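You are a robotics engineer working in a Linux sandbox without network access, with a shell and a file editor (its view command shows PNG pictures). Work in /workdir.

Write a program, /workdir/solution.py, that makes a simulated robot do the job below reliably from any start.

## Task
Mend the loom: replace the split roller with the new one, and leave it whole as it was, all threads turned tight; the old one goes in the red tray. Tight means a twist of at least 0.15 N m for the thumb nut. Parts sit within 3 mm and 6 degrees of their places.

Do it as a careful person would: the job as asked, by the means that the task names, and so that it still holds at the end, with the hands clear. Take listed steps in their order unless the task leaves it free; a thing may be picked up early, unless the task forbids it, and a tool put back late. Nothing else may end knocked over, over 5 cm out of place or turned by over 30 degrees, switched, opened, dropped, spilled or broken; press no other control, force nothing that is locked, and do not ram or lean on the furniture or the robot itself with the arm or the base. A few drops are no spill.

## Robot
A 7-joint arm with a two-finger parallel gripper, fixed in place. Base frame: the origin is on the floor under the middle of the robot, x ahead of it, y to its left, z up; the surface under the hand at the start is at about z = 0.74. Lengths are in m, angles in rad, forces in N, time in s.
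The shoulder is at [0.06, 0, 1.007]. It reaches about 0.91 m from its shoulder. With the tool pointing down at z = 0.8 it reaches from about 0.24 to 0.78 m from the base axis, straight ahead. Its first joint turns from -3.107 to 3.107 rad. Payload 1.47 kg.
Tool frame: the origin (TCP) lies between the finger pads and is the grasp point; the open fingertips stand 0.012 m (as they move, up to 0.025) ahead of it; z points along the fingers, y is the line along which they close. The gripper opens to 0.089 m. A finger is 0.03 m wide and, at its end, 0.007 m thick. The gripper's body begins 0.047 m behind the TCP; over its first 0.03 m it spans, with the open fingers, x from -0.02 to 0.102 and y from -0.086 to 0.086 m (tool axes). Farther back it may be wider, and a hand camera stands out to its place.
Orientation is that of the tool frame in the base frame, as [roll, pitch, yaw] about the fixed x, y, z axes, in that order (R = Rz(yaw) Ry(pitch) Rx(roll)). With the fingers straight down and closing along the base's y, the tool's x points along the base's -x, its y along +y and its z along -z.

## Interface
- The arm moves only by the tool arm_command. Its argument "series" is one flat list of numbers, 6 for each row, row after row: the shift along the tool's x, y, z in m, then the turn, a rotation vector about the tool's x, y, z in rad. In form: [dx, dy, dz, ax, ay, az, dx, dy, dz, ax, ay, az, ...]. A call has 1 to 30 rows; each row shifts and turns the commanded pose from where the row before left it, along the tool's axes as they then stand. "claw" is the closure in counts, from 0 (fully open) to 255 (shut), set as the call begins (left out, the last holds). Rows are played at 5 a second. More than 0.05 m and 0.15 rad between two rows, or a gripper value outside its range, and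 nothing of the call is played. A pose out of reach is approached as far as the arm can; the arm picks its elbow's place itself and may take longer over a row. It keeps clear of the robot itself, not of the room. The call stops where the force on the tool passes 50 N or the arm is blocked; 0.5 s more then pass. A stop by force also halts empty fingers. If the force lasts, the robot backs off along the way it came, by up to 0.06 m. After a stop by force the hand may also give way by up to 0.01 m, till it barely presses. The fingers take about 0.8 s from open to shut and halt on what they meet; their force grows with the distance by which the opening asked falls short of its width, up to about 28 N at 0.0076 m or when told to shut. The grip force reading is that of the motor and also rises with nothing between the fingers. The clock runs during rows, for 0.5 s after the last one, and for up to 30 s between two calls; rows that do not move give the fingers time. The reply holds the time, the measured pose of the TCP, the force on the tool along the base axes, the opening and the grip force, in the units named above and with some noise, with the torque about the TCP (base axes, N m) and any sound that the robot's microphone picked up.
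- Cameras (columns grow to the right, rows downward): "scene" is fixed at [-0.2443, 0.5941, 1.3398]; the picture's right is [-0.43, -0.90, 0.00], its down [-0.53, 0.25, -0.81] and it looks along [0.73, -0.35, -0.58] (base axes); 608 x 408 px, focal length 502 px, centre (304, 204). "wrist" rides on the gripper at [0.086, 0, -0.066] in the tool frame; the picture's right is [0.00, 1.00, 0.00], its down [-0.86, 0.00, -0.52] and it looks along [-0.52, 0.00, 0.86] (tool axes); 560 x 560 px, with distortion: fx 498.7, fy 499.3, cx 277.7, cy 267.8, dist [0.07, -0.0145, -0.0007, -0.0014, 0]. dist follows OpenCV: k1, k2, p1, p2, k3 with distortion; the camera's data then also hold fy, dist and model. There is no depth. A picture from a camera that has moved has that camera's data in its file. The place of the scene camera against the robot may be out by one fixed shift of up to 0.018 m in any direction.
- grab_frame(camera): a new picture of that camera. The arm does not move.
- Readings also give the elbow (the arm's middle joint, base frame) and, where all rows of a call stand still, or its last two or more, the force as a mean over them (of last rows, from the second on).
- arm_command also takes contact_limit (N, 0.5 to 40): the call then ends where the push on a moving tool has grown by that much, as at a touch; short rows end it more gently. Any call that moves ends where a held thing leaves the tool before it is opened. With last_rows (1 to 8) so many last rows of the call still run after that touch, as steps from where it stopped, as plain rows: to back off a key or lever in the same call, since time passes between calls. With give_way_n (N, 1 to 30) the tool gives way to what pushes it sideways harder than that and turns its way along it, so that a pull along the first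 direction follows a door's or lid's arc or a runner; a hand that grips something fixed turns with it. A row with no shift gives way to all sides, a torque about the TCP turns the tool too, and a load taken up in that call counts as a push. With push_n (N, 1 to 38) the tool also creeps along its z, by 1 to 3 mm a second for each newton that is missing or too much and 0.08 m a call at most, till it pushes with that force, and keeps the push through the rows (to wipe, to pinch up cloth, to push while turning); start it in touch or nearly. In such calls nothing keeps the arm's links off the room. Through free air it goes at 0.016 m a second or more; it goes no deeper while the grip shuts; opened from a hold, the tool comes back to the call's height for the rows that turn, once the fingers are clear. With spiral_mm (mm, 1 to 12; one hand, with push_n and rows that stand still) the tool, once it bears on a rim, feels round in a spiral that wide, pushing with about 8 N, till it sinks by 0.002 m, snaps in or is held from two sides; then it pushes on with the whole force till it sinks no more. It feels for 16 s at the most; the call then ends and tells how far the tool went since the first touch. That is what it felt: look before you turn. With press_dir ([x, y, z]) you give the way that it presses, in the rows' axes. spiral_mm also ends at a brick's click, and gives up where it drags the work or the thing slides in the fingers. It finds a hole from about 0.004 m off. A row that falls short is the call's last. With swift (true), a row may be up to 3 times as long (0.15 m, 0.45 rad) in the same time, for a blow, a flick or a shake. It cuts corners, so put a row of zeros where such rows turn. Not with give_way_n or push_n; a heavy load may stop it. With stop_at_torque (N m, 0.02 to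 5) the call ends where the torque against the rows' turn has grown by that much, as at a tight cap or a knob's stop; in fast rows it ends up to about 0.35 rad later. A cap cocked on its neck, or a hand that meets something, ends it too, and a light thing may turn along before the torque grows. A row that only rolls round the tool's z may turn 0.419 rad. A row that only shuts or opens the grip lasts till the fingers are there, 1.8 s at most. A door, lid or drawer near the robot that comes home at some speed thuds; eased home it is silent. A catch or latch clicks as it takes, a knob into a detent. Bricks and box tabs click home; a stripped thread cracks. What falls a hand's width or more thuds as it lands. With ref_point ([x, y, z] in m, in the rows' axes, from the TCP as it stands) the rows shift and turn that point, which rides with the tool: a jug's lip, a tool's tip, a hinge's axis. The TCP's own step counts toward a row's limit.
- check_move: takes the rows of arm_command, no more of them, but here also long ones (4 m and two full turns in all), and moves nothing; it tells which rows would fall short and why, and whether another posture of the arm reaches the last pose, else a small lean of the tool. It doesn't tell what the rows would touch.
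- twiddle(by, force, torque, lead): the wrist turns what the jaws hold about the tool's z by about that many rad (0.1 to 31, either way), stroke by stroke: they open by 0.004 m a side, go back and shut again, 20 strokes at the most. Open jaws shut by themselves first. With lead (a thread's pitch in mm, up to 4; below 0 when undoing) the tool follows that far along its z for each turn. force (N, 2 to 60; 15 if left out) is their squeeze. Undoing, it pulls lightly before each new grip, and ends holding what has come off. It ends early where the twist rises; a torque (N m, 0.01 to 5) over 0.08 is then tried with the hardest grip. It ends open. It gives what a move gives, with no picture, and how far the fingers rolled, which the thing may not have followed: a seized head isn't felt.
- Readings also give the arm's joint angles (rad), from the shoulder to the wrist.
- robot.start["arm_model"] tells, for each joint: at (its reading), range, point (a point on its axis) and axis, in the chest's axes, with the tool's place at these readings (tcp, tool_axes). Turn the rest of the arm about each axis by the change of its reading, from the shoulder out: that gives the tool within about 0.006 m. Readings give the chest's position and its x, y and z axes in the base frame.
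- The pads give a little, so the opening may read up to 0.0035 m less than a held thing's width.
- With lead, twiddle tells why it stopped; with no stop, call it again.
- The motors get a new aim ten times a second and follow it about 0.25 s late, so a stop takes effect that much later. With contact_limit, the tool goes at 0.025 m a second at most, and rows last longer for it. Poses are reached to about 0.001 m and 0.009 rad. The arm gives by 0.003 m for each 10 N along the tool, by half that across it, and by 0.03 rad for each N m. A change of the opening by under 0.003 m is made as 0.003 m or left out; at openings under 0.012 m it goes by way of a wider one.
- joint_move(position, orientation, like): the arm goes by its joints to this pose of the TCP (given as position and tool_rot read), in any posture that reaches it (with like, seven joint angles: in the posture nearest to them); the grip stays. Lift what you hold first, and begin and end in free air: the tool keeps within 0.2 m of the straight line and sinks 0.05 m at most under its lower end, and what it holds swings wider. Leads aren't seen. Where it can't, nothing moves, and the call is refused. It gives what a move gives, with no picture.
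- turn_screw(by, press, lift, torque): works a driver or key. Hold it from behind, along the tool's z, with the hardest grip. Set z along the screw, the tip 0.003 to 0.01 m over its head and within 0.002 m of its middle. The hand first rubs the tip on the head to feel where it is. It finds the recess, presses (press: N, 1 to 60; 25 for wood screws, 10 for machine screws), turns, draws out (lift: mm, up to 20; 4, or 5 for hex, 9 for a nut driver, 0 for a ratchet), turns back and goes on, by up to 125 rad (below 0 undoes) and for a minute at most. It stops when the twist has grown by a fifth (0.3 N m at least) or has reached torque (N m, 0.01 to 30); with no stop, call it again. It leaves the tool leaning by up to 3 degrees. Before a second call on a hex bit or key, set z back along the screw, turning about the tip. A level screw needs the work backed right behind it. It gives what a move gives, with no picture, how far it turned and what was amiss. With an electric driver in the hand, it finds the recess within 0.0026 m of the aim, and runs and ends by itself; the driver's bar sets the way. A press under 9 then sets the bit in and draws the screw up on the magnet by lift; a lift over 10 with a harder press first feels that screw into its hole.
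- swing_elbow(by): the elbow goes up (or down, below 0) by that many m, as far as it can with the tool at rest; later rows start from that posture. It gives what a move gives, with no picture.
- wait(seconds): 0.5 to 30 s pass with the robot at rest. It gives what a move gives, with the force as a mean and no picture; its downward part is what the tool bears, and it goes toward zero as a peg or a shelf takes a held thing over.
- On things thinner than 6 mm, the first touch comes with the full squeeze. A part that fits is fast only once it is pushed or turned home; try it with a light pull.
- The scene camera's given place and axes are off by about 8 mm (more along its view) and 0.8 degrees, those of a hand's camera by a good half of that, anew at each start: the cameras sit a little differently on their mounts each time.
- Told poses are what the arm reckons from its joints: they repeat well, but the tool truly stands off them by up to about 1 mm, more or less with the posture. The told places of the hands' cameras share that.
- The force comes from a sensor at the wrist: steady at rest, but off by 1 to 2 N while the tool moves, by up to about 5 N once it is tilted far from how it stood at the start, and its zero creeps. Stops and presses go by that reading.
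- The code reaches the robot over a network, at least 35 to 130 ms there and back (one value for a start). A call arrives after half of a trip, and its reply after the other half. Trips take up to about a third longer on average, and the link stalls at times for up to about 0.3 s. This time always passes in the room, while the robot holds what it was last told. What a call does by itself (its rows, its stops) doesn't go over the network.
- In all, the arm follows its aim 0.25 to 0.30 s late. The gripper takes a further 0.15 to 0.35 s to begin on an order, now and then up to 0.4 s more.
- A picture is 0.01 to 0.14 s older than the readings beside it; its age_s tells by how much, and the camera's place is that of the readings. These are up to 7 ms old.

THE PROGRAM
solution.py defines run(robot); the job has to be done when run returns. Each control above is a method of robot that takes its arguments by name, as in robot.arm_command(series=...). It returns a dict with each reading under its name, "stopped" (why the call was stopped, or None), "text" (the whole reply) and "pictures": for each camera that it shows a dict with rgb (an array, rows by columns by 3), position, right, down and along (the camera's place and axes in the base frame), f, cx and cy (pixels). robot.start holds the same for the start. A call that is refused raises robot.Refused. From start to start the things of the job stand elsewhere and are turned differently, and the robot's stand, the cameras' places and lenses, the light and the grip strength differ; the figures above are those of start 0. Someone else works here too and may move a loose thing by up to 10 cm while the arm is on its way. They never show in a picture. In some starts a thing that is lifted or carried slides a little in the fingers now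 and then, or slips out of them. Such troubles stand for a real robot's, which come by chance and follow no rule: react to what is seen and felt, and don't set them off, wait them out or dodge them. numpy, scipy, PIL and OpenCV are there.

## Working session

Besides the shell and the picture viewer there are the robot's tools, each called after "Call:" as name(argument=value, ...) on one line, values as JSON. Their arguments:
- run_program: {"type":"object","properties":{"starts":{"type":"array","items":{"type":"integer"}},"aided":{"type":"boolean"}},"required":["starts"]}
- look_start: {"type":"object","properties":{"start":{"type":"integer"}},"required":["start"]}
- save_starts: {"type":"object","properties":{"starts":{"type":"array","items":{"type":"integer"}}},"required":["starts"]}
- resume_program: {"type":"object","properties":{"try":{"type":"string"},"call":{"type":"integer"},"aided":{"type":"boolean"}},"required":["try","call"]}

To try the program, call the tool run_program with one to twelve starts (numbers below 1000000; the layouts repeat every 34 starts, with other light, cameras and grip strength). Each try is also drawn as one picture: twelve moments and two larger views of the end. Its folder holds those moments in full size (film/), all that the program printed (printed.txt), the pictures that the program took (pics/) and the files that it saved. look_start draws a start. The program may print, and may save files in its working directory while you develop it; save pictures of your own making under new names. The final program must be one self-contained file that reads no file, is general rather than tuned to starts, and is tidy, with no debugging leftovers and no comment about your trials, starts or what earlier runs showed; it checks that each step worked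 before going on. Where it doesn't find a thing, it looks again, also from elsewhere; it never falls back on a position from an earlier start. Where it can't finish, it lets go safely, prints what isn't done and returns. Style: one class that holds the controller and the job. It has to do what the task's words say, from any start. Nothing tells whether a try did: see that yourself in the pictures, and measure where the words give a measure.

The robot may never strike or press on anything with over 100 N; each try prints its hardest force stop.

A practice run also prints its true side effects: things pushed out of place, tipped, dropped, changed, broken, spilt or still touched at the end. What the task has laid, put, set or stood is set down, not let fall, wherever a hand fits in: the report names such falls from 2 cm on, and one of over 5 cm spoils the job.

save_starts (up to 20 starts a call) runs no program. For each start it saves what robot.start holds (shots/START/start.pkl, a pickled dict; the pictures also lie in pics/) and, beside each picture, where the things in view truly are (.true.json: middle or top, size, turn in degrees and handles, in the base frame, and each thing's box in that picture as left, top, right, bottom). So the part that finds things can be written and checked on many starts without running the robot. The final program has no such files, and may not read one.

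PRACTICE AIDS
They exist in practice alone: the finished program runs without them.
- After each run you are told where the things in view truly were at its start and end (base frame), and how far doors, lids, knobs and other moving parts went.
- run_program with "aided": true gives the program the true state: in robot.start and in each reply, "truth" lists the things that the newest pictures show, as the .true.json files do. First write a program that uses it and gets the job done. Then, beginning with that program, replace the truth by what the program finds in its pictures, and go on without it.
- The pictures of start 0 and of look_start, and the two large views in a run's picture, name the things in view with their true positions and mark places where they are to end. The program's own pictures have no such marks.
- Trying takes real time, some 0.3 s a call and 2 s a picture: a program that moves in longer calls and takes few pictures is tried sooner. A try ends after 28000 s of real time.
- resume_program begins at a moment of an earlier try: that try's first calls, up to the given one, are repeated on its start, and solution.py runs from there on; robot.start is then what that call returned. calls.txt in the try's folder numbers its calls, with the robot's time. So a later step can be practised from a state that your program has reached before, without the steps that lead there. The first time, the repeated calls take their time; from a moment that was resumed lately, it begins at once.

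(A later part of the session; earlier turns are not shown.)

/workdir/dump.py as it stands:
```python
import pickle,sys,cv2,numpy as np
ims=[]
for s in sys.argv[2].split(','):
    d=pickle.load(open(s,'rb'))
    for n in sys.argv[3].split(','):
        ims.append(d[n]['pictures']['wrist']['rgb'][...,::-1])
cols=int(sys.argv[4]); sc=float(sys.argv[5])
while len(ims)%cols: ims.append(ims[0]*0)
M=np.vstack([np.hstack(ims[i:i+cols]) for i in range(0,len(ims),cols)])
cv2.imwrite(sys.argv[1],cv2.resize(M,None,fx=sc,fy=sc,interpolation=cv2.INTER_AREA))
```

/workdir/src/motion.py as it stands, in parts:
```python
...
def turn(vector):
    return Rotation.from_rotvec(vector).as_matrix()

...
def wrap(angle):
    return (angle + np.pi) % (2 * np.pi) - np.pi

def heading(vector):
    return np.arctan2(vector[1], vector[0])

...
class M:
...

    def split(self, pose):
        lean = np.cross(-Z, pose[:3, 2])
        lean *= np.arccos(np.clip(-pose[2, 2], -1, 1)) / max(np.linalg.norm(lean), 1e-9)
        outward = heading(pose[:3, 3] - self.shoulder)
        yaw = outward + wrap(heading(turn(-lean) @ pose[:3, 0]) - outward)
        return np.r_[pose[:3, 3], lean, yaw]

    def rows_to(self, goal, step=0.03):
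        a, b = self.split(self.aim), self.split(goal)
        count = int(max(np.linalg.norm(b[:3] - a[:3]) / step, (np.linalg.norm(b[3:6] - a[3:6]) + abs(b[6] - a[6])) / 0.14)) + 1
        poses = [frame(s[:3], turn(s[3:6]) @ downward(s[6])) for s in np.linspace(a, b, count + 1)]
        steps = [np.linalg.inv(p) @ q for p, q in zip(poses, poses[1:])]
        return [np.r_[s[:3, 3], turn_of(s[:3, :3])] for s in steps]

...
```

View /workdir/view/a.png

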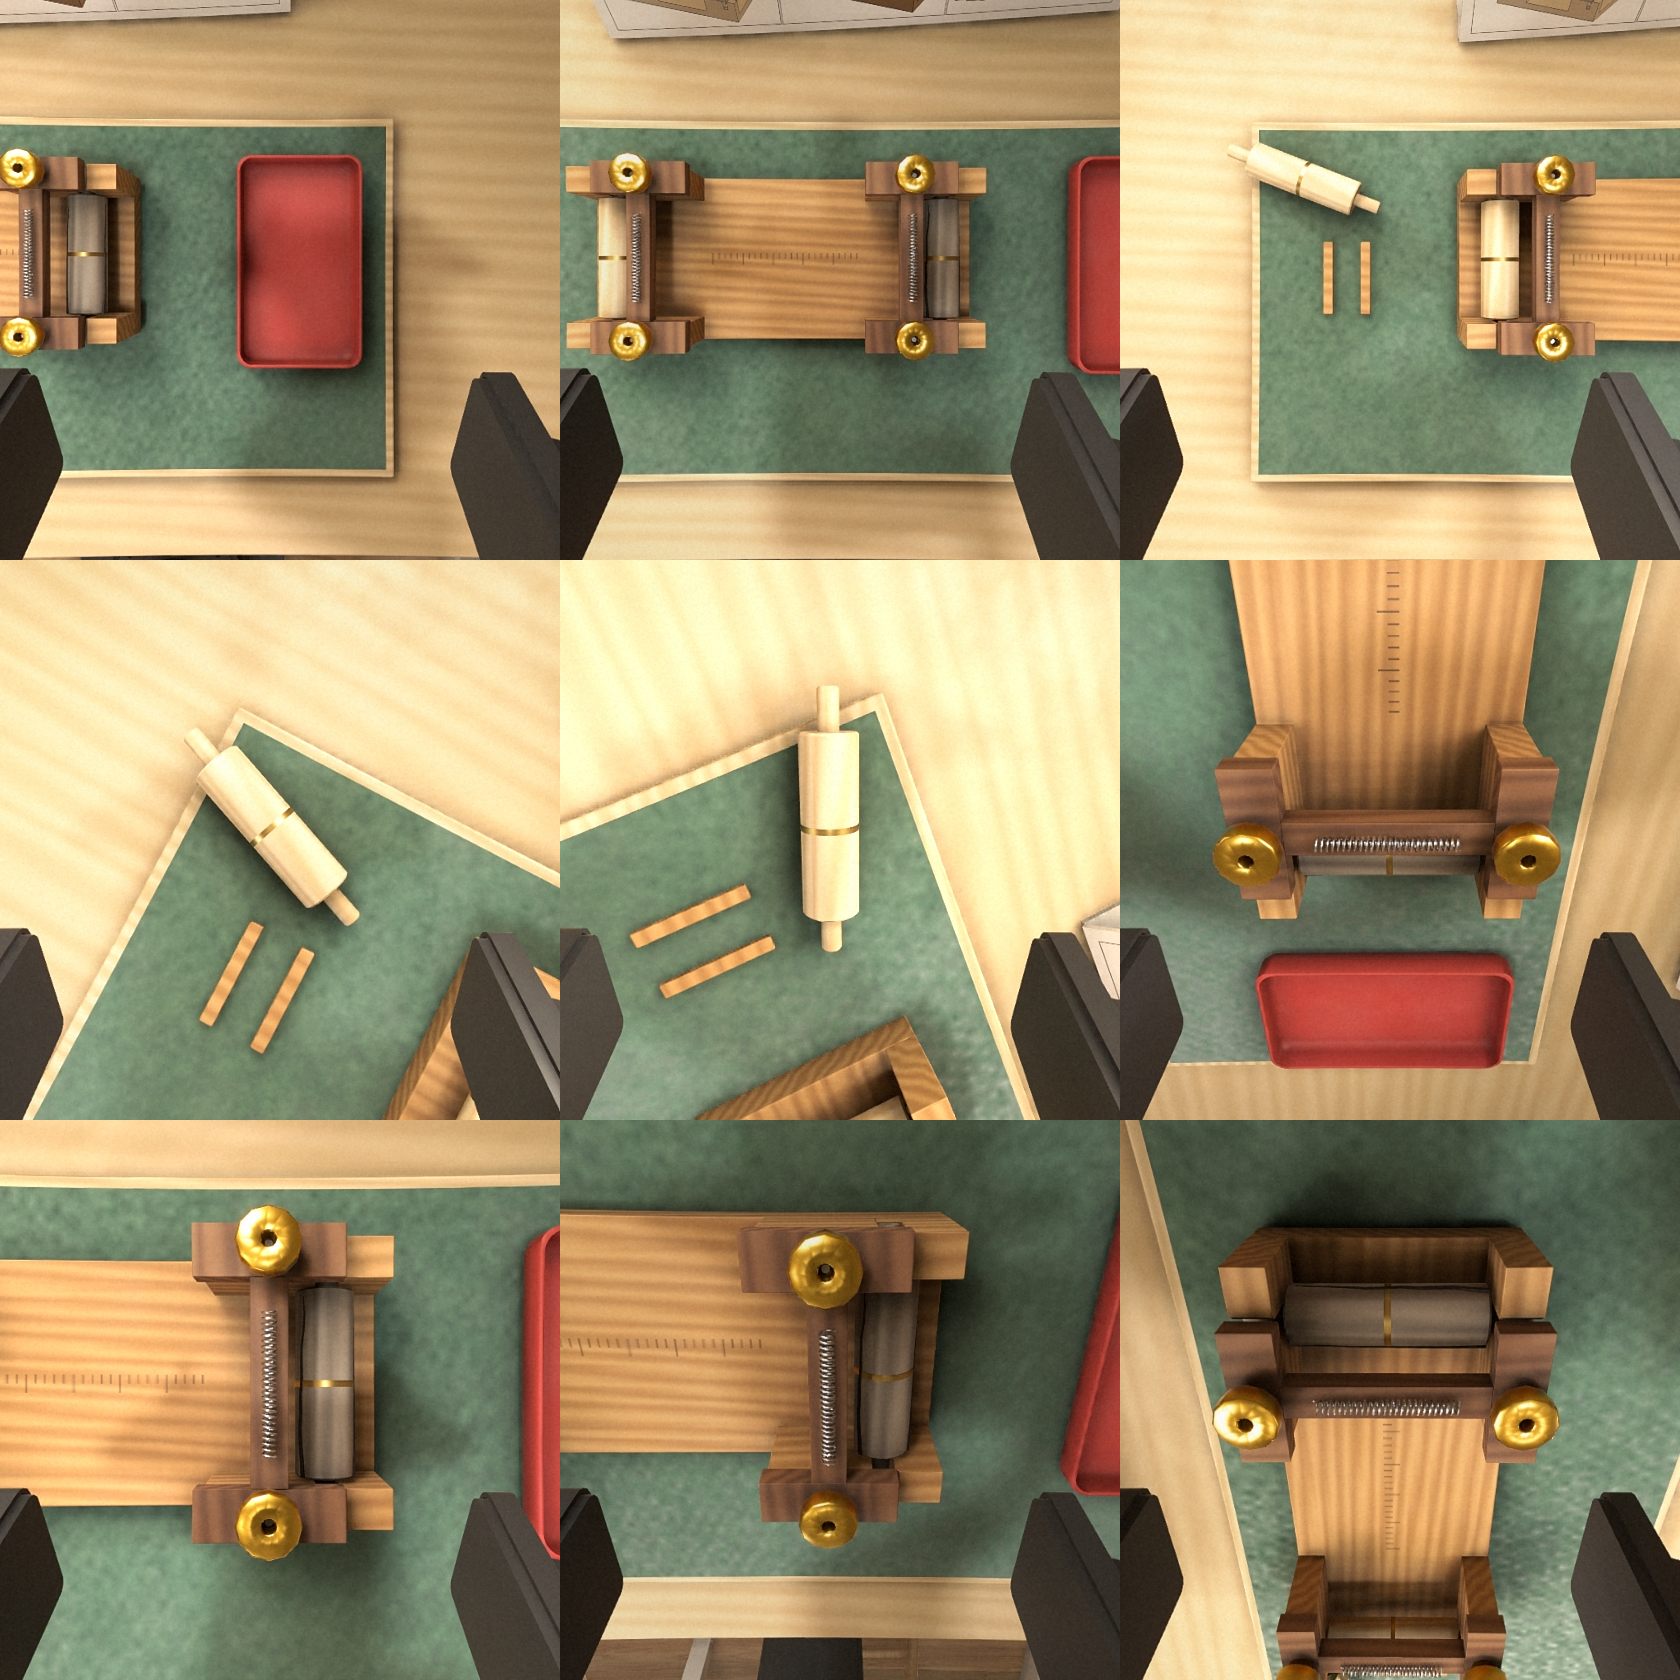

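View /workdir/view/b.png

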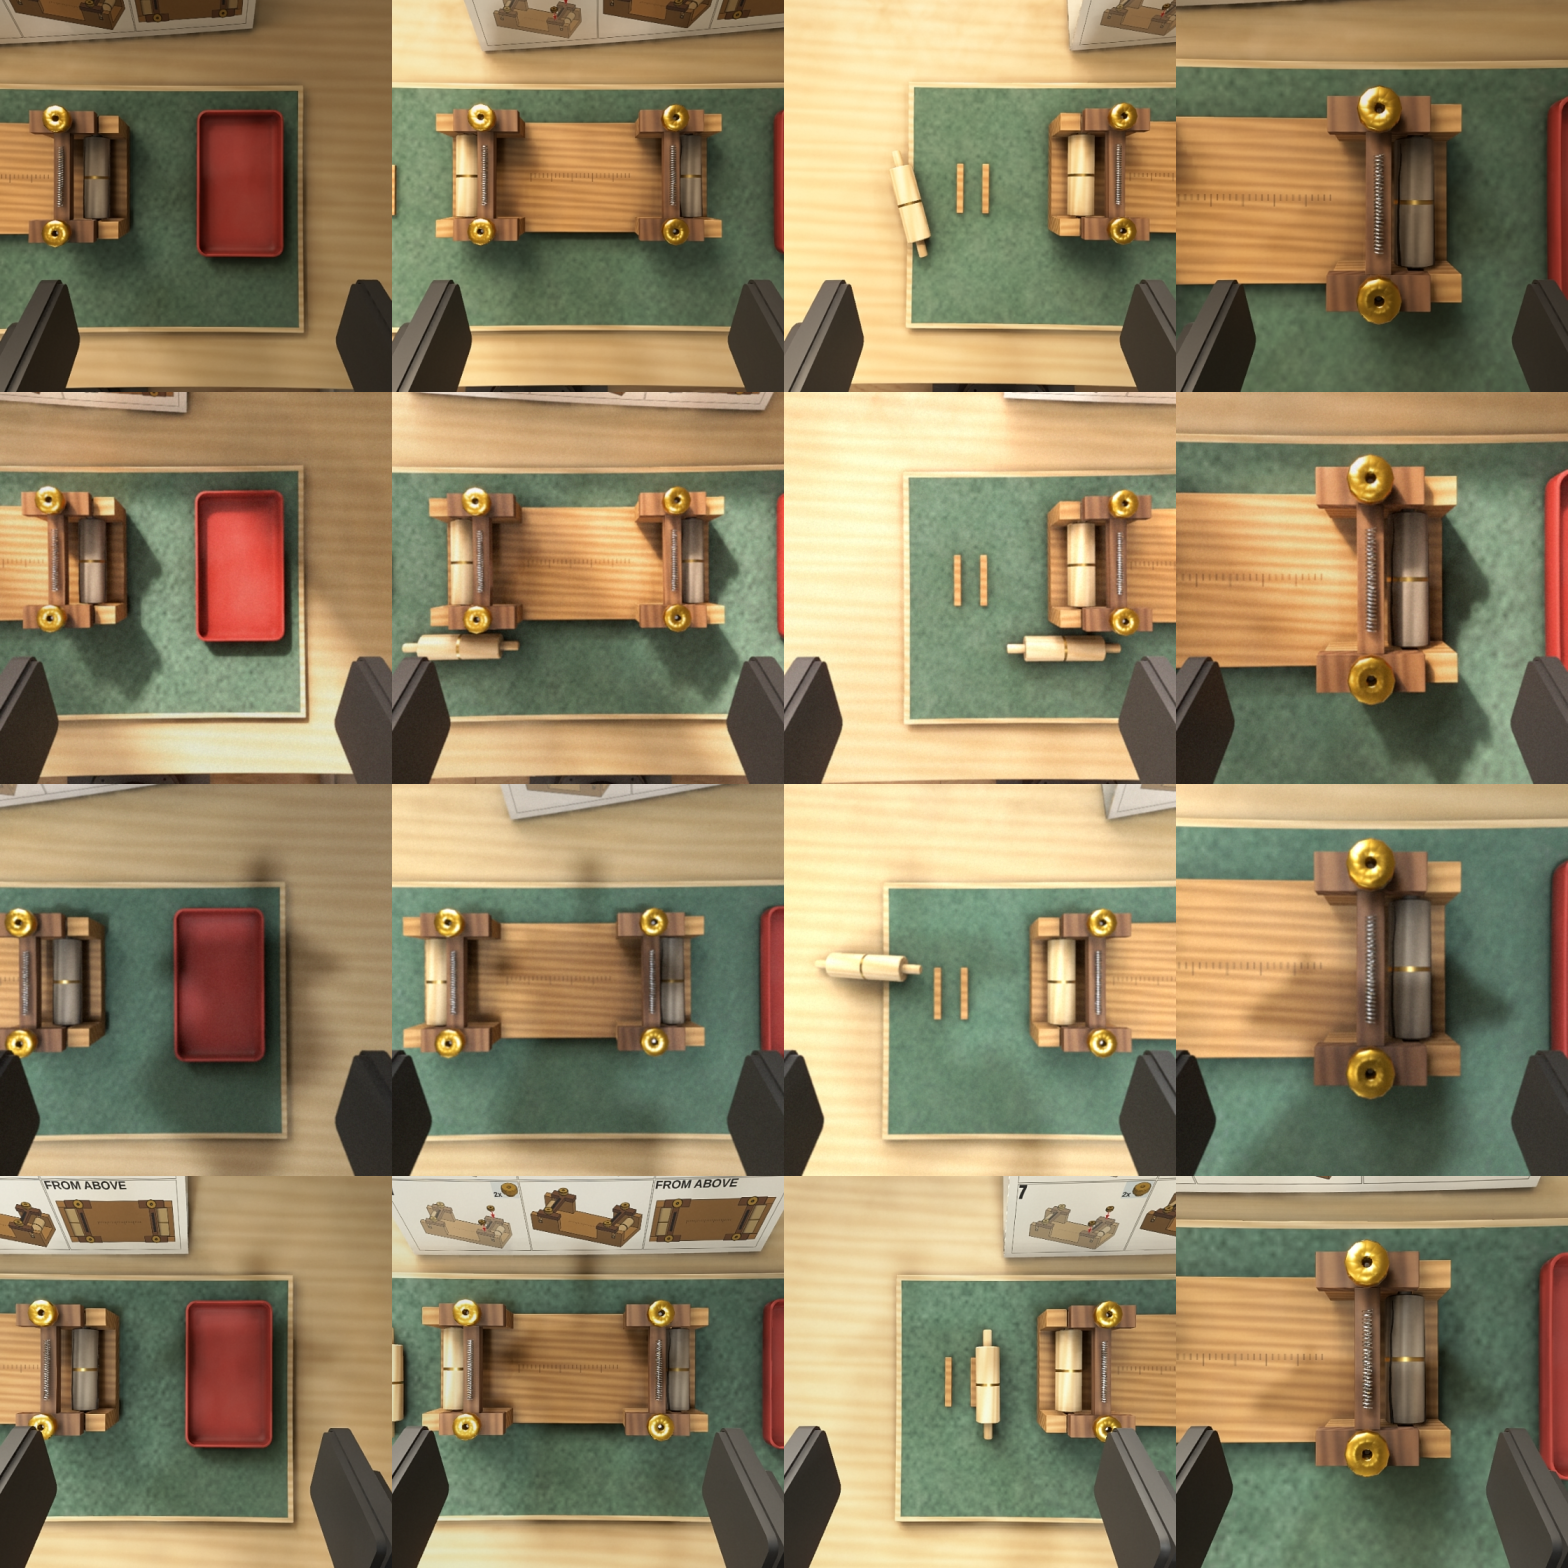

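```bash
cd /workdir && python - <<'EOF'
s=open('src/motion.py').read()
s=s.replace('''    def split(self, pose):''','''    def split(self, pose, roll=0.0):''')
s=s.replace('''        outward = heading(pose[:3, 3] - self.shoulder)
        yaw = outward + wrap(heading(turn(-lean) @ pose[:3, 0]) - outward)''','''        near = heading(pose[:3, 3] - self.shoulder) - roll
        yaw = near + wrap(heading(turn(-lean) @ pose[:3, 0]) - near)''')
s=s.replace('''self.split(self.aim), self.split(goal)''','''self.split(self.aim, self.reading["joint angles"][6]), self.split(goal)''')
open('src/motion.py','w').write(s)
EOF
cat src/motion.py ex9.py > solution.py
```

```text
(no output)
```

Call:
run_program(starts=[25,59,1,7,10,26,22,17], aided=true)

```text
start 25: the program ran to its end; ended at 43 s after 22 calls; force stops 0; side effects: none; picture: runs/013_start25/film.png
truly, at the start (base frame, m): roller middle [0.364, 0.463, 0.793], turned 45.0 degrees; spring bar middle [0.383, 0.445, 0.823], turned -45.0 degrees; roller middle [0.552, 0.557, 0.754], turned -43.0 degrees; spring bar middle [0.515, 0.312, 0.823], turned -45.0 degrees; thumb nut middle [0.344, 0.406, 0.834], turned -45.0 degrees; thumb nut middle [0.421, 0.484, 0.834], turned -45.0 degrees; thumb nut middle [0.477, 0.273, 0.834], turned -45.0 degrees; thumb nut middle [0.554, 0.351, 0.834], turned -45.0 degrees; split roller middle [0.534, 0.293, 0.793], turned 45.0 degrees; scrap tray top [0.643, 0.177, 0.756], turned -45.0 degrees; red tray middle [0.643, 0.177, 0.763], turned -45.0 degrees
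truly, at the end (base frame, m): roller middle [0.364, 0.463, 0.793], turned 45.0 degrees; spring bar middle [0.383, 0.445, 0.823], turned -45.0 degrees; roller middle [0.552, 0.557, 0.754], turned -43.0 degrees; spring bar middle [0.515, 0.312, 0.823], turned -45.0 degrees; thumb nut middle [0.344, 0.406, 0.834], turned -45.0 degrees; thumb nut middle [0.421, 0.484, 0.834], turned -45.0 degrees; thumb nut middle [0.477, 0.273, 0.834], turned -45.0 degrees; thumb nut middle [0.554, 0.351, 0.834], turned -45.0 degrees; split roller middle [0.534, 0.293, 0.793], turned 45.0 degrees; scrap tray top [0.643, 0.177, 0.756], turned -45.0 degrees; loom frame middle [0.449, 0.378, 0.793], turned -45.0 degrees; green project board middle [0.438, 0.339, 0.748], turned -45.0 degrees; red tray middle [0.643, 0.177, 0.763], turned -45.0 degrees; leaflet middle [0.704, 0.556, 0.873], turned -48.0 degrees
[0.42846256 0.33911985 0.752     ] 0.2860046625137329 0.668947696685791 314.3876533508301
[-0.009, 0.38, 0.653, 1.723, -0.25, 1.124, 1.513]

start 59: the program ran to its end; ended at 32 s after 20 calls; force stops 0; side effects: none; picture: runs/013_start59/film.png
truly, at the start (base frame, m): roller middle [0.364, 0.463, 0.793], turned 45.0 degrees; spring bar middle [0.383, 0.445, 0.823], turned -45.0 degrees; roller middle [0.552, 0.557, 0.754], turned -43.0 degrees; spring bar middle [0.515, 0.312, 0.823], turned -45.0 degrees; thumb nut middle [0.344, 0.406, 0.834], turned -45.0 degrees; thumb nut middle [0.421, 0.484, 0.834], turned -45.0 degrees; thumb nut middle [0.477, 0.273, 0.834], turned -45.0 degrees; thumb nut middle [0.554, 0.351, 0.834], turned -45.0 degrees; split roller middle [0.534, 0.293, 0.793], turned 45.0 degrees; scrap tray top [0.643, 0.177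, 0.756], turned -45.0 degrees; red tray middle [0.643, 0.177, 0.763], turned -45.0 degrees; green project board middle [0.438, 0.339, 0.748], turned -45.0 degrees; loom frame middle [0.449, 0.378, 0.793], turned -45.0 degrees
truly, at the end (base frame, m): roller middle [0.364, 0.463, 0.793], turned 45.0 degrees; spring bar middle [0.383, 0.445, 0.823], turned -45.0 degrees; roller middle [0.552, 0.557, 0.754], turned -43.0 degrees; spring bar middle [0.515, 0.312, 0.823], turned -45.0 degrees; thumb nut middle [0.344, 0.406, 0.834], turned -45.0 degrees; thumb nut middle [0.421, 0.484, 0.834], turned -45.0 degrees; thumb nut middle [0.477, 0.273, 0.834], turned -45.0 degrees; thumb nut middle [0.554, 0.351, 0.834], turned -45.0 degrees; split roller middle [0.534, 0.293, 0.793], turned 45.0 degrees; scrap tray top [0.643, 0.177, 0.756], turned -45.0 degrees; loom frame middle [0.449, 0.378, 0.793], turned -45.0 degrees; green project board middle [0.438, 0.339, 0.748], turned -45.0 degrees; red tray middle [0.643, 0.177, 0.763], turned -45.0 degrees; leaflet middle [0.704, 0.556, 0.873], turned -48.0 degrees
[0.45819536 0.34616557 0.752     ] 0.28380951285362244 0.6635950803756714 314.7307586669922
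[0.74, 0.321, -0.213, 1.726, 0.072, 1.101, 1.297]

start 1: the program ran to its end; ended at 42 s after 22 calls; force stops 0; side effects: none; picture: runs/013_start1/film.png
truly, at the start (base frame, m): roller middle [0.399, 0.499, 0.793], turned 45.0 degrees; spring bar middle [0.418, 0.48, 0.823], turned -45.0 degrees; roller middle [0.25, 0.523, 0.766], turned 86.0 degrees; spring bar middle [0.551, 0.347, 0.823], turned -45.0 degrees; thumb nut middle [0.379, 0.441, 0.834], turned -45.0 degrees; thumb nut middle [0.457, 0.519, 0.834], turned -45.0 degrees; thumb nut middle [0.512, 0.308, 0.834], turned -45.0 degrees; thumb nut middle [0.59, 0.386, 0.834], turned -45.0 degrees; split roller middle [0.569, 0.329, 0.793], turned 45.0 degrees; scrap tray top [0.679, 0.212, 0.756], turned -45.0 degrees
truly, at the end (base frame, m): roller middle [0.399, 0.499, 0.793], turned 45.0 degrees; spring bar middle [0.418, 0.48, 0.823], turned -45.0 degrees; roller middle [0.25, 0.523, 0.766], turned 86.0 degrees; spring bar middle [0.551, 0.347, 0.823], turned -45.0 degrees; thumb nut middle [0.379, 0.441, 0.834], turned -45.0 degrees; thumb nut middle [0.457, 0.519, 0.834], turned -45.0 degrees; thumb nut middle [0.512, 0.308, 0.834], turned -45.0 degrees; thumb nut middle [0.59, 0.386, 0.834], turned -45.0 degrees; split roller middle [0.569, 0.329, 0.793], turned 45.0 degrees; loom frame middle [0.484, 0.414, 0.793], turned -45.0 degrees; green project board middle [0.474, 0.375, 0.748], turned -45.0 degrees; red tray middle [0.679, 0.212, 0.763], turned -45.0 degrees; leaflet middle [0.688, 0.619, 0.873], turned -58.0 degrees
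[0.46261227 0.39288631 0.752     ] 0.2844820022583008 0.6614181995391846 315.4584655761719
[0.742, 0.503, -0.223, 1.463, 0.117, 1.189, 1.278]

start 7: the program ran to its end; ended at 30 s after 20 calls; force stops 0; side effects: none; picture: runs/013_start7/film.png
truly, at the start (base frame, m): roller middle [0.364, 0.605, 0.793], turned 45.0 degrees; spring bar middle [0.383, 0.586, 0.823], turned -45.0 degrees; roller middle [0.307, 0.711, 0.766], turned 116.0 degrees; spring bar middle [0.515, 0.453, 0.823], turned -45.0 degrees; thumb nut middle [0.344, 0.547, 0.834], turned -45.0 degrees; thumb nut middle [0.421, 0.625, 0.834], turned -45.0 degrees; thumb nut middle [0.477, 0.414, 0.834], turned -45.0 degrees; thumb nut middle [0.554, 0.492, 0.834], turned -45.0 degrees; split roller middle [0.534, 0.435, 0.793], turned 45.0 degrees; scrap tray top [0.643, 0.318, 0.756], turned -45.0 degrees; red tray middle [0.643, 0.318, 0.763], turned -45.0 degrees
truly, at the end (base frame, m): roller middle [0.364, 0.605, 0.793], turned 45.0 degrees; spring bar middle [0.383, 0.586, 0.823], turned -45.0 degrees; roller middle [0.307, 0.711, 0.766], turned 116.0 degrees; spring bar middle [0.515, 0.453, 0.823], turned -45.0 degrees; thumb nut middle [0.344, 0.547, 0.834], turned -45.0 degrees; thumb nut middle [0.421, 0.625, 0.834], turned -45.0 degrees; thumb nut middle [0.477, 0.414, 0.834], turned -45.0 degrees; thumb nut middle [0.554, 0.492, 0.834], turned -45.0 degrees; split roller middle [0.534, 0.435, 0.793], turned 45.0 degrees; loom frame middle [0.449, 0.52, 0.793], turned -45.0 degrees; green project board middle [0.438, 0.481, 0.748], turned -45.0 degrees; red tray middle [0.643, 0.318, 0.763], turned -45.0 degrees; leaflet middle [0.654, 0.706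, 0.873], turned -31.0 degrees
[0.44936457 0.48711157 0.752     ] 0.28532540798187256 0.6653567552566528 314.71533203125
[0.977, 0.668, -0.363, 1.223, 0.229, 1.29, 1.412]

start 10: the program ran to its end; ended at 33 s after 20 calls; force stops 0; side effects: none; picture: runs/013_start10/film.png
truly, at the start (base frame, m): roller middle [0.328, 0.499, 0.793], turned 45.0 degrees; spring bar middle [0.347, 0.48, 0.823], turned -45.0 degrees; roller middle [0.299, 0.614, 0.766], turned 23.0 degrees; spring bar middle [0.48, 0.347, 0.823], turned -45.0 degrees; thumb nut middle [0.308, 0.441, 0.834], turned -45.0 degrees; thumb nut middle [0.386, 0.519, 0.834], turned -45.0 degrees; thumb nut middle [0.441, 0.308, 0.834], turned -45.0 degrees; thumb nut middle [0.519, 0.386, 0.834], turned -45.0 degrees; split roller middle [0.498, 0.329, 0.793], turned 45.0 degrees; scrap tray top [0.608, 0.212, 0.756], turned -45.0 degrees; loom frame middle [0.414, 0.414, 0.793], turned -45.0 degrees; green project board middle [0.403, 0.375, 0.748], turned -45.0 degrees
truly, at the end (base frame, m): roller middle [0.328, 0.499, 0.793], turned 45.0 degrees; spring bar middle [0.347, 0.48, 0.823], turned -45.0 degrees; roller middle [0.299, 0.614, 0.766], turned 23.0 degrees; spring bar middle [0.48, 0.347, 0.823], turned -45.0 degrees; thumb nut middle [0.308, 0.441, 0.834], turned -45.0 degrees; thumb nut middle [0.386, 0.519, 0.834], turned -45.0 degrees; thumb nut middle [0.441, 0.308, 0.834], turned -45.0 degrees; thumb nut middle [0.519, 0.386, 0.834], turned -45.0 degrees; split roller middle [0.498, 0.329, 0.793], turned 45.0 degrees; loom frame middle [0.414, 0.414, 0.793], turned -45.0 degrees; green project board middle [0.403, 0.375, 0.748], turned -45.0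 degrees; red tray middle [0.608, 0.212, 0.763], turned -45.0 degrees; leaflet middle [0.662, 0.557, 0.873], turned -44.0 degrees
[0.39584205 0.3770532  0.752     ] 0.2850034534931183 0.6659665107727051 314.68592071533203
[0.246, 0.304, 0.445, 1.775, -0.145, 1.091, 1.532]

start 26: the program ran to its end; ended at 29 s after 20 calls; force stops 0; side effects: none; picture: runs/013_start26/film.png
truly, at the start (base frame, m): roller middle [0.364, 0.534, 0.793], turned 45.0 degrees; spring bar middle [0.383, 0.515, 0.823], turned -45.0 degrees; roller middle [0.303, 0.689, 0.766], turned 54.0 degrees; spring bar middle [0.515, 0.383, 0.823], turned -45.0 degrees; thumb nut middle [0.344, 0.477, 0.834], turned -45.0 degrees; thumb nut middle [0.421, 0.554, 0.834], turned -45.0 degrees; thumb nut middle [0.477, 0.344, 0.834], turned -45.0 degrees; thumb nut middle [0.554, 0.421, 0.834], turned -45.0 degrees; split roller middle [0.534, 0.364, 0.793], turned 45.0 degrees; scrap tray top [0.643, 0.247, 0.756], turned -45.0 degrees; red tray middle [0.643, 0.247, 0.763], turned -45.0 degrees; green project board middle [0.438, 0.41, 0.748], turned -45.0 degrees; loom frame middle [0.449, 0.449, 0.793], turned -45.0 degrees
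truly, at the end (base frame, m): roller middle [0.364, 0.534, 0.793], turned 45.0 degrees; spring bar middle [0.383, 0.515, 0.823], turned -45.0 degrees; roller middle [0.303, 0.689, 0.766], turned 54.0 degrees; spring bar middle [0.515, 0.383, 0.823], turned -45.0 degrees; thumb nut middle [0.344, 0.477, 0.834], turned -45.0 degrees; thumb nut middle [0.421, 0.554, 0.834], turned -45.0 degrees; thumb nut middle [0.477, 0.344, 0.834], turned -45.0 degrees; thumb nut middle [0.554, 0.421, 0.834], turned -45.0 degrees; split roller middle [0.534, 0.364, 0.793], turned 45.0 degrees; loom frame middle [0.449, 0.449, 0.793], turned -45.0 degrees; green project board middle [0.438, 0.41, 0.748], turned -45.0 degrees; red tray middle [0.643, 0.247, 0.763], turned -45.0 degrees; leaflet middle [0.758, 0.584, 0.873], turned -52.0 degrees
[0.44370812 0.39789978 0.752     ] 0.2852385640144348 0.6678707003593445 313.95670318603516
[0.855, 0.459, -0.258, 1.531, 0.124, 1.168, 1.377]

start 22: the program ran to its end; ended at 32 s after 20 calls; force stops 0; side effects: none; picture: runs/013_start22/film.png
truly, at the start (base frame, m): roller middle [0.435, 0.534, 0.793], turned 45.0 degrees; spring bar middle [0.453, 0.515, 0.823], turned -45.0 degrees; roller middle [0.281, 0.657, 0.766], turned -79.0 degrees; spring bar middle [0.586, 0.383, 0.823], turned -45.0 degrees; thumb nut middle [0.414, 0.477, 0.834], turned -45.0 degrees; thumb nut middle [0.492, 0.554, 0.834], turned -45.0 degrees; thumb nut middle [0.547, 0.344, 0.834], turned -45.0 degrees; thumb nut middle [0.625, 0.421, 0.834], turned -45.0 degrees; split roller middle [0.604, 0.364, 0.793], turned 45.0 degrees; scrap tray top [0.714, 0.247, 0.756], turned -45.0 degrees
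truly, at the end (base frame, m): roller middle [0.435, 0.534, 0.793], turned 45.0 degrees; spring bar middle [0.453, 0.515, 0.823], turned -45.0 degrees; roller middle [0.281, 0.657, 0.766], turned -79.0 degrees; spring bar middle [0.586, 0.383, 0.823], turned -45.0 degrees; thumb nut middle [0.414, 0.477, 0.834], turned -45.0 degrees; thumb nut middle [0.492, 0.554, 0.834], turned -45.0 degrees; thumb nut middle [0.547, 0.344, 0.834], turned -45.0 degrees; thumb nut middle [0.625, 0.421, 0.834], turned -45.0 degrees; split roller middle [0.604, 0.364, 0.793], turned 45.0 degrees; scrap tray top [0.714, 0.247, 0.756], turned -45.0 degrees; loom frame middle [0.52, 0.449, 0.793], turned -45.0 degrees; green project board middle [0.509, 0.41, 0.748], turned -45.0 degrees; red tray middle [0.714, 0.247, 0.763], turned -45.0 degrees; leaflet middle [0.822, 0.565, 0.873], turned -57.0 degrees
[0.51805598 0.42954025 0.752     ] 0.28388553857803345 0.6650558710098267 314.7772636413574
[0.925, 0.77, -0.576, 1.121, 0.398, 1.356, 1.189]

start 17: the program ran to its end; ended at 32 s after 20 calls; force stops 0; side effects: none; picture: runs/013_start17/film.png
truly, at the start (base frame, m): roller middle [0.399, 0.569, 0.793], turned 45.0 degrees; spring bar middle [0.418, 0.551, 0.823], turned -45.0 degrees; roller middle [0.299, 0.701, 0.766], turned -174.0 degrees; spring bar middle [0.551, 0.418, 0.823], turned -45.0 degrees; thumb nut middle [0.379, 0.512, 0.834], turned -45.0 degrees; thumb nut middle [0.457, 0.59, 0.834], turned -45.0 degrees; thumb nut middle [0.512, 0.379, 0.834], turned -45.0 degrees; thumb nut middle [0.59, 0.457, 0.834], turned -45.0 degrees; split roller middle [0.569, 0.4, 0.793], turned 45.0 degrees; scrap tray top [0.679, 0.283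, 0.756], turned -45.0 degrees; loom frame middle [0.484, 0.484, 0.793], turned -45.0 degrees; green project board middle [0.474, 0.445, 0.748], turned -45.0 degrees
truly, at the end (base frame, m): roller middle [0.399, 0.569, 0.793], turned 45.0 degrees; spring bar middle [0.418, 0.551, 0.823], turned -45.0 degrees; roller middle [0.299, 0.701, 0.766], turned -174.0 degrees; spring bar middle [0.551, 0.418, 0.823], turned -45.0 degrees; thumb nut middle [0.379, 0.512, 0.834], turned -45.0 degrees; thumb nut middle [0.457, 0.59, 0.834], turned -45.0 degrees; thumb nut middle [0.512, 0.379, 0.834], turned -45.0 degrees; thumb nut middle [0.59, 0.457, 0.834], turned -45.0 degrees; split roller middle [0.569, 0.4, 0.793], turned 45.0 degrees; scrap tray top [0.679, 0.283, 0.756], turned -45.0 degrees; loom frame middle [0.484, 0.484, 0.793], turned -45.0 degrees; green project board middle [0.474, 0.445, 0.748], turned -45.0 degrees; red tray middle [0.679, 0.283, 0.763], turned -45.0 degrees; leaflet middle [0.724, 0.675, 0.873], turned -34.0 degrees
[0.46960208 0.45576811 0.752     ] 0.2846260368824005 0.6639881134033203 314.7804641723633
[0.803, 0.661, -0.215, 1.21, 0.138, 1.283, 1.382]
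```

```bash
cd /workdir; python dump.py view/a.png runs/013_start25/survey.pkl,runs/013_start59/survey.pkl,runs/013_start10/survey.pkl s1,r0,r1 3 1.0; for s in 25 1; do cat runs/013_start$s/calls.txt | cut -c1-150 | head -8; done
```

```text
1 6.7 s arm_command
2 10.3 s arm_command
3 16.9 s arm_command
4 18.1 s arm_command
5 18.2 s grab_frame
6 20.6 s arm_command
7 20.7 s grab_frame
8 23.3 s arm_command
1 6.7 s arm_command
2 10.3 s arm_command
3 16.9 s arm_command
4 18.3 s arm_command
5 18.4 s grab_frame
6 20.8 s arm_command
7 20.9 s grab_frame
8 23.4 s arm_command
```

View /workdir/view/a.png

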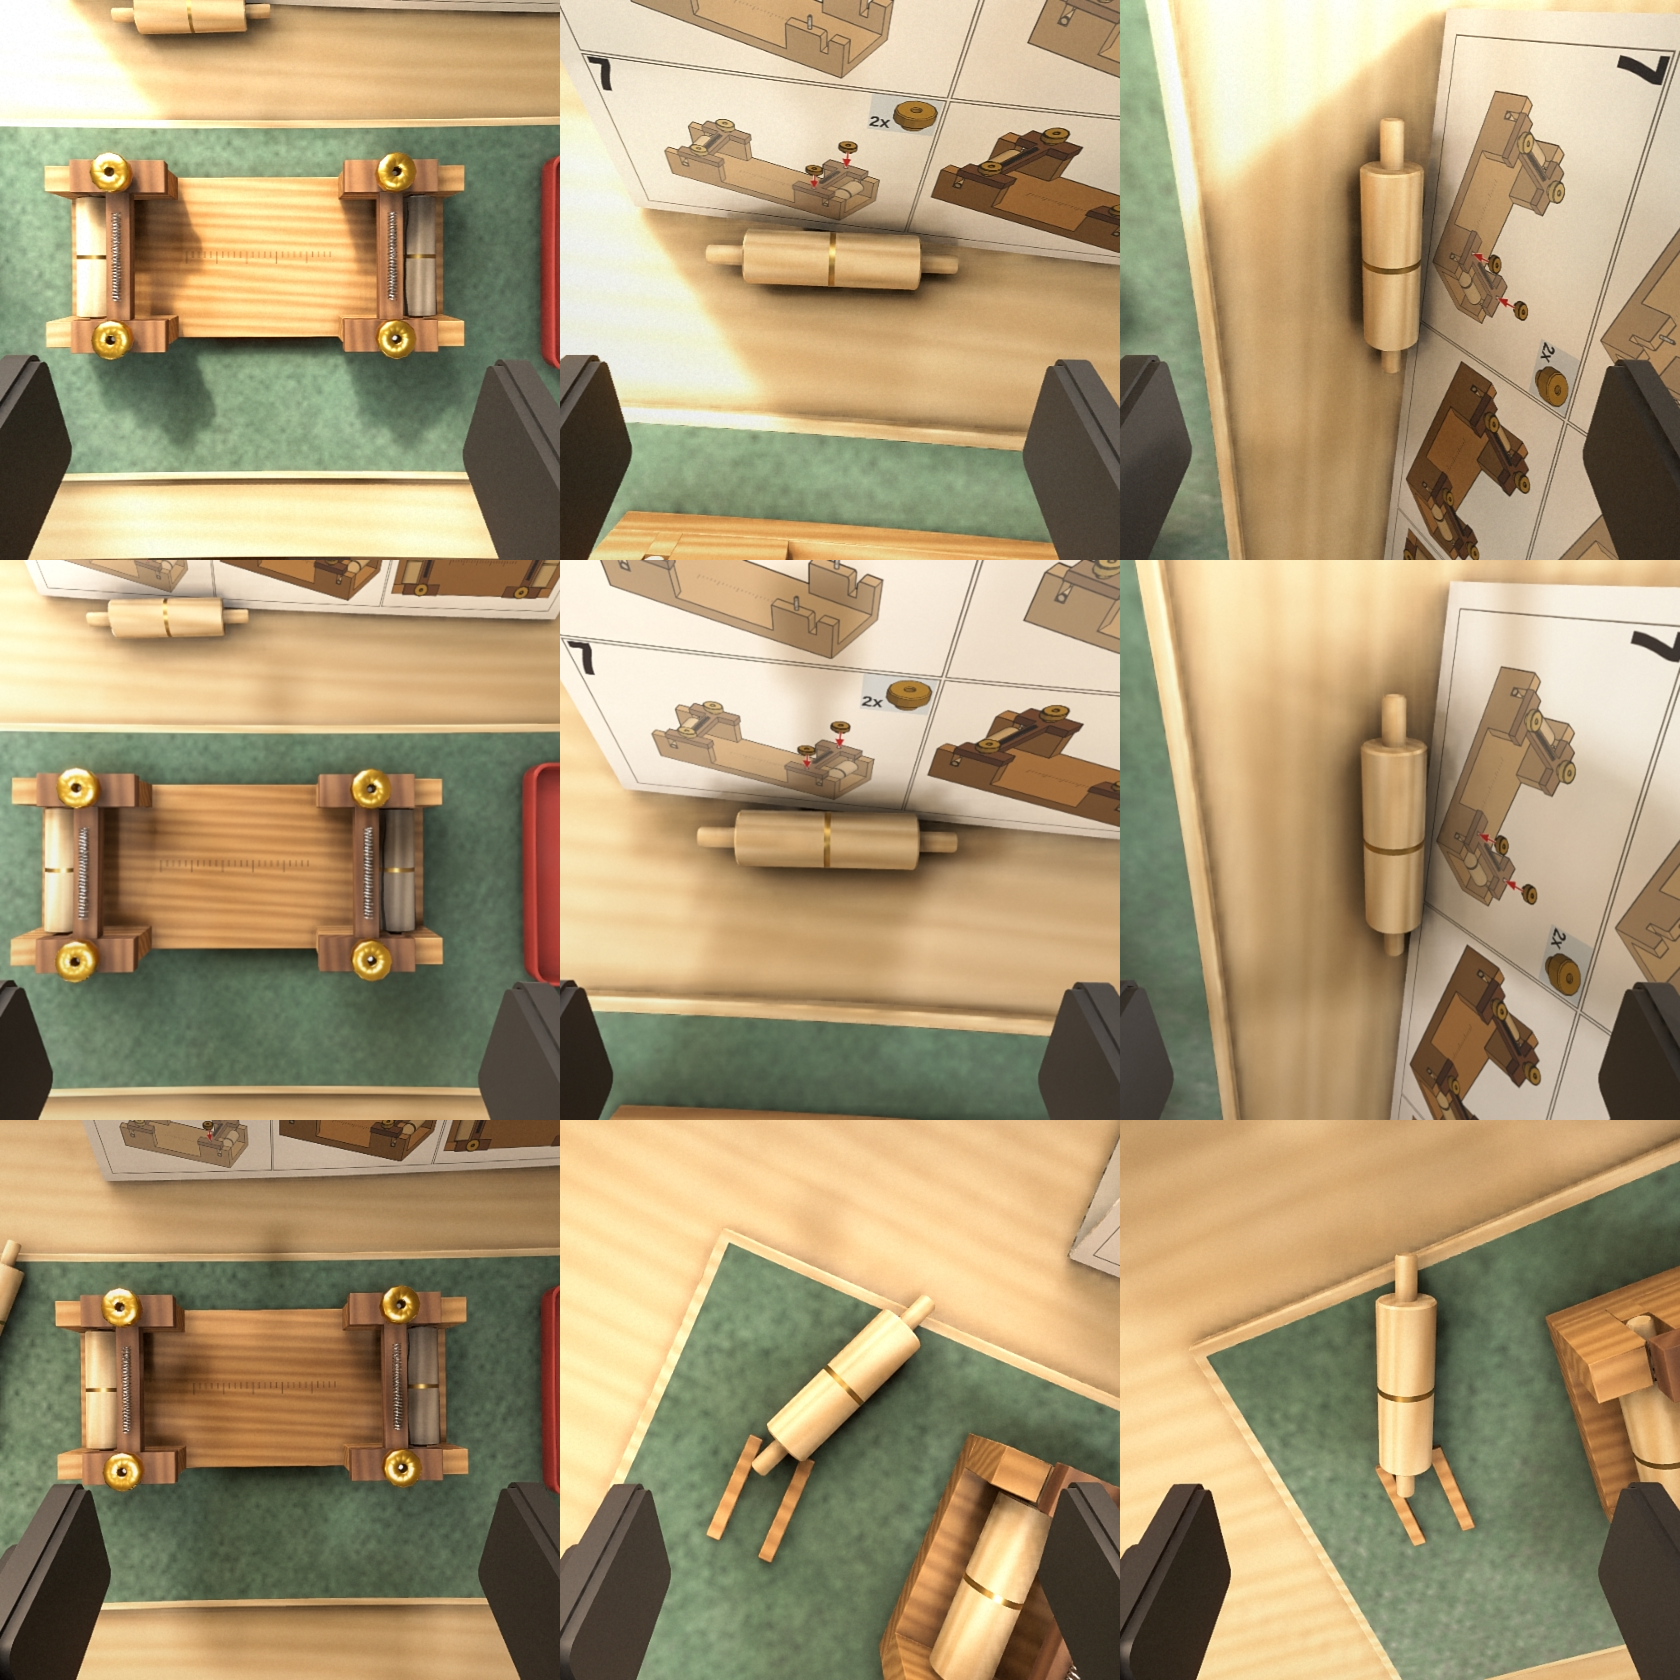

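```bash
cd /workdir && python - <<'EOF'
import cv2,numpy as np
def L(f,box=None,s=1):
    i=cv2.imread(f)
    if box: i=i[box[1]:box[1]+box[2],box[0]:box[0]+box[2]]
    return cv2.resize(i,(560,560),interpolation=cv2.INTER_CUBIC)
r='runs/007_start0/'
ims=[L(r+'nut1_free.png'),L(r+'nut1_free.png',(190,300,187)),L('runs/009_start0/nut_pre.png'),L(r+'bar_free.png'),L(r+'new_over.png'),L(r+'parked.png'),L(r+'nonuts.png'),L(r+'empty.png'),L(r+'empty2.png')]
cv2.imwrite('view/a.png',np.vstack([np.hstack(ims[i:i+3]) for i in (0,3,6)]))
EOF
ls runs/007_start0 runs/009_start0
```

```text
runs/007_start0:
bar_free.pkl
bar_free.png
bar_grip.pkl
bar_grip.png
bar_held.pkl
bar_held.png
bar_pre.pkl
bar_pre.png
bar_up.pkl
bar_up.png
calls.txt
empty.pkl
empty.png
empty2.pkl
empty2.png
film
film.png
new.pkl
new.png
new_grip.pkl
new_grip.png
new_over.pkl
new_over.png
new_pre.pkl
new_pre.png
new_up.pkl
new_up.png
nobar.pkl
nobar.png
nonuts.pkl
nonuts.png
nut1_free.pkl
nut1_free.png
nut1_held.pkl
nut1_held.png
nut2_free.pkl
nut2_free.png
nut2_grip.pkl
nut2_grip.png
nut2_held.pkl
nut2_held.png
nut2_pre.pkl
nut2_pre.png
nut2_up.pkl
nut2_up.png
old_free.pkl
old_free.png
old_grip.pkl
old_grip.png
old_held.pkl
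old_held.png
old_pre.pkl
old_pre.png
old_up.pkl
old_up.png
parked.pkl
parked.png
pics
printed.txt
solution.py

runs/009_start0:
bar_grip.pkl
bar_grip.png
bar_over.pkl
bar_over.png
bar_pre.pkl
bar_pre.png
bar_up.pkl
bar_up.png
barback.pkl
barback.png
calls.txt
film
film.png
nut_grip.pkl
nut_grip.png
nut_pre.pkl
nut_pre.png
nut_up.pkl
nut_up.png
pics
printed.txt
solution.py
```

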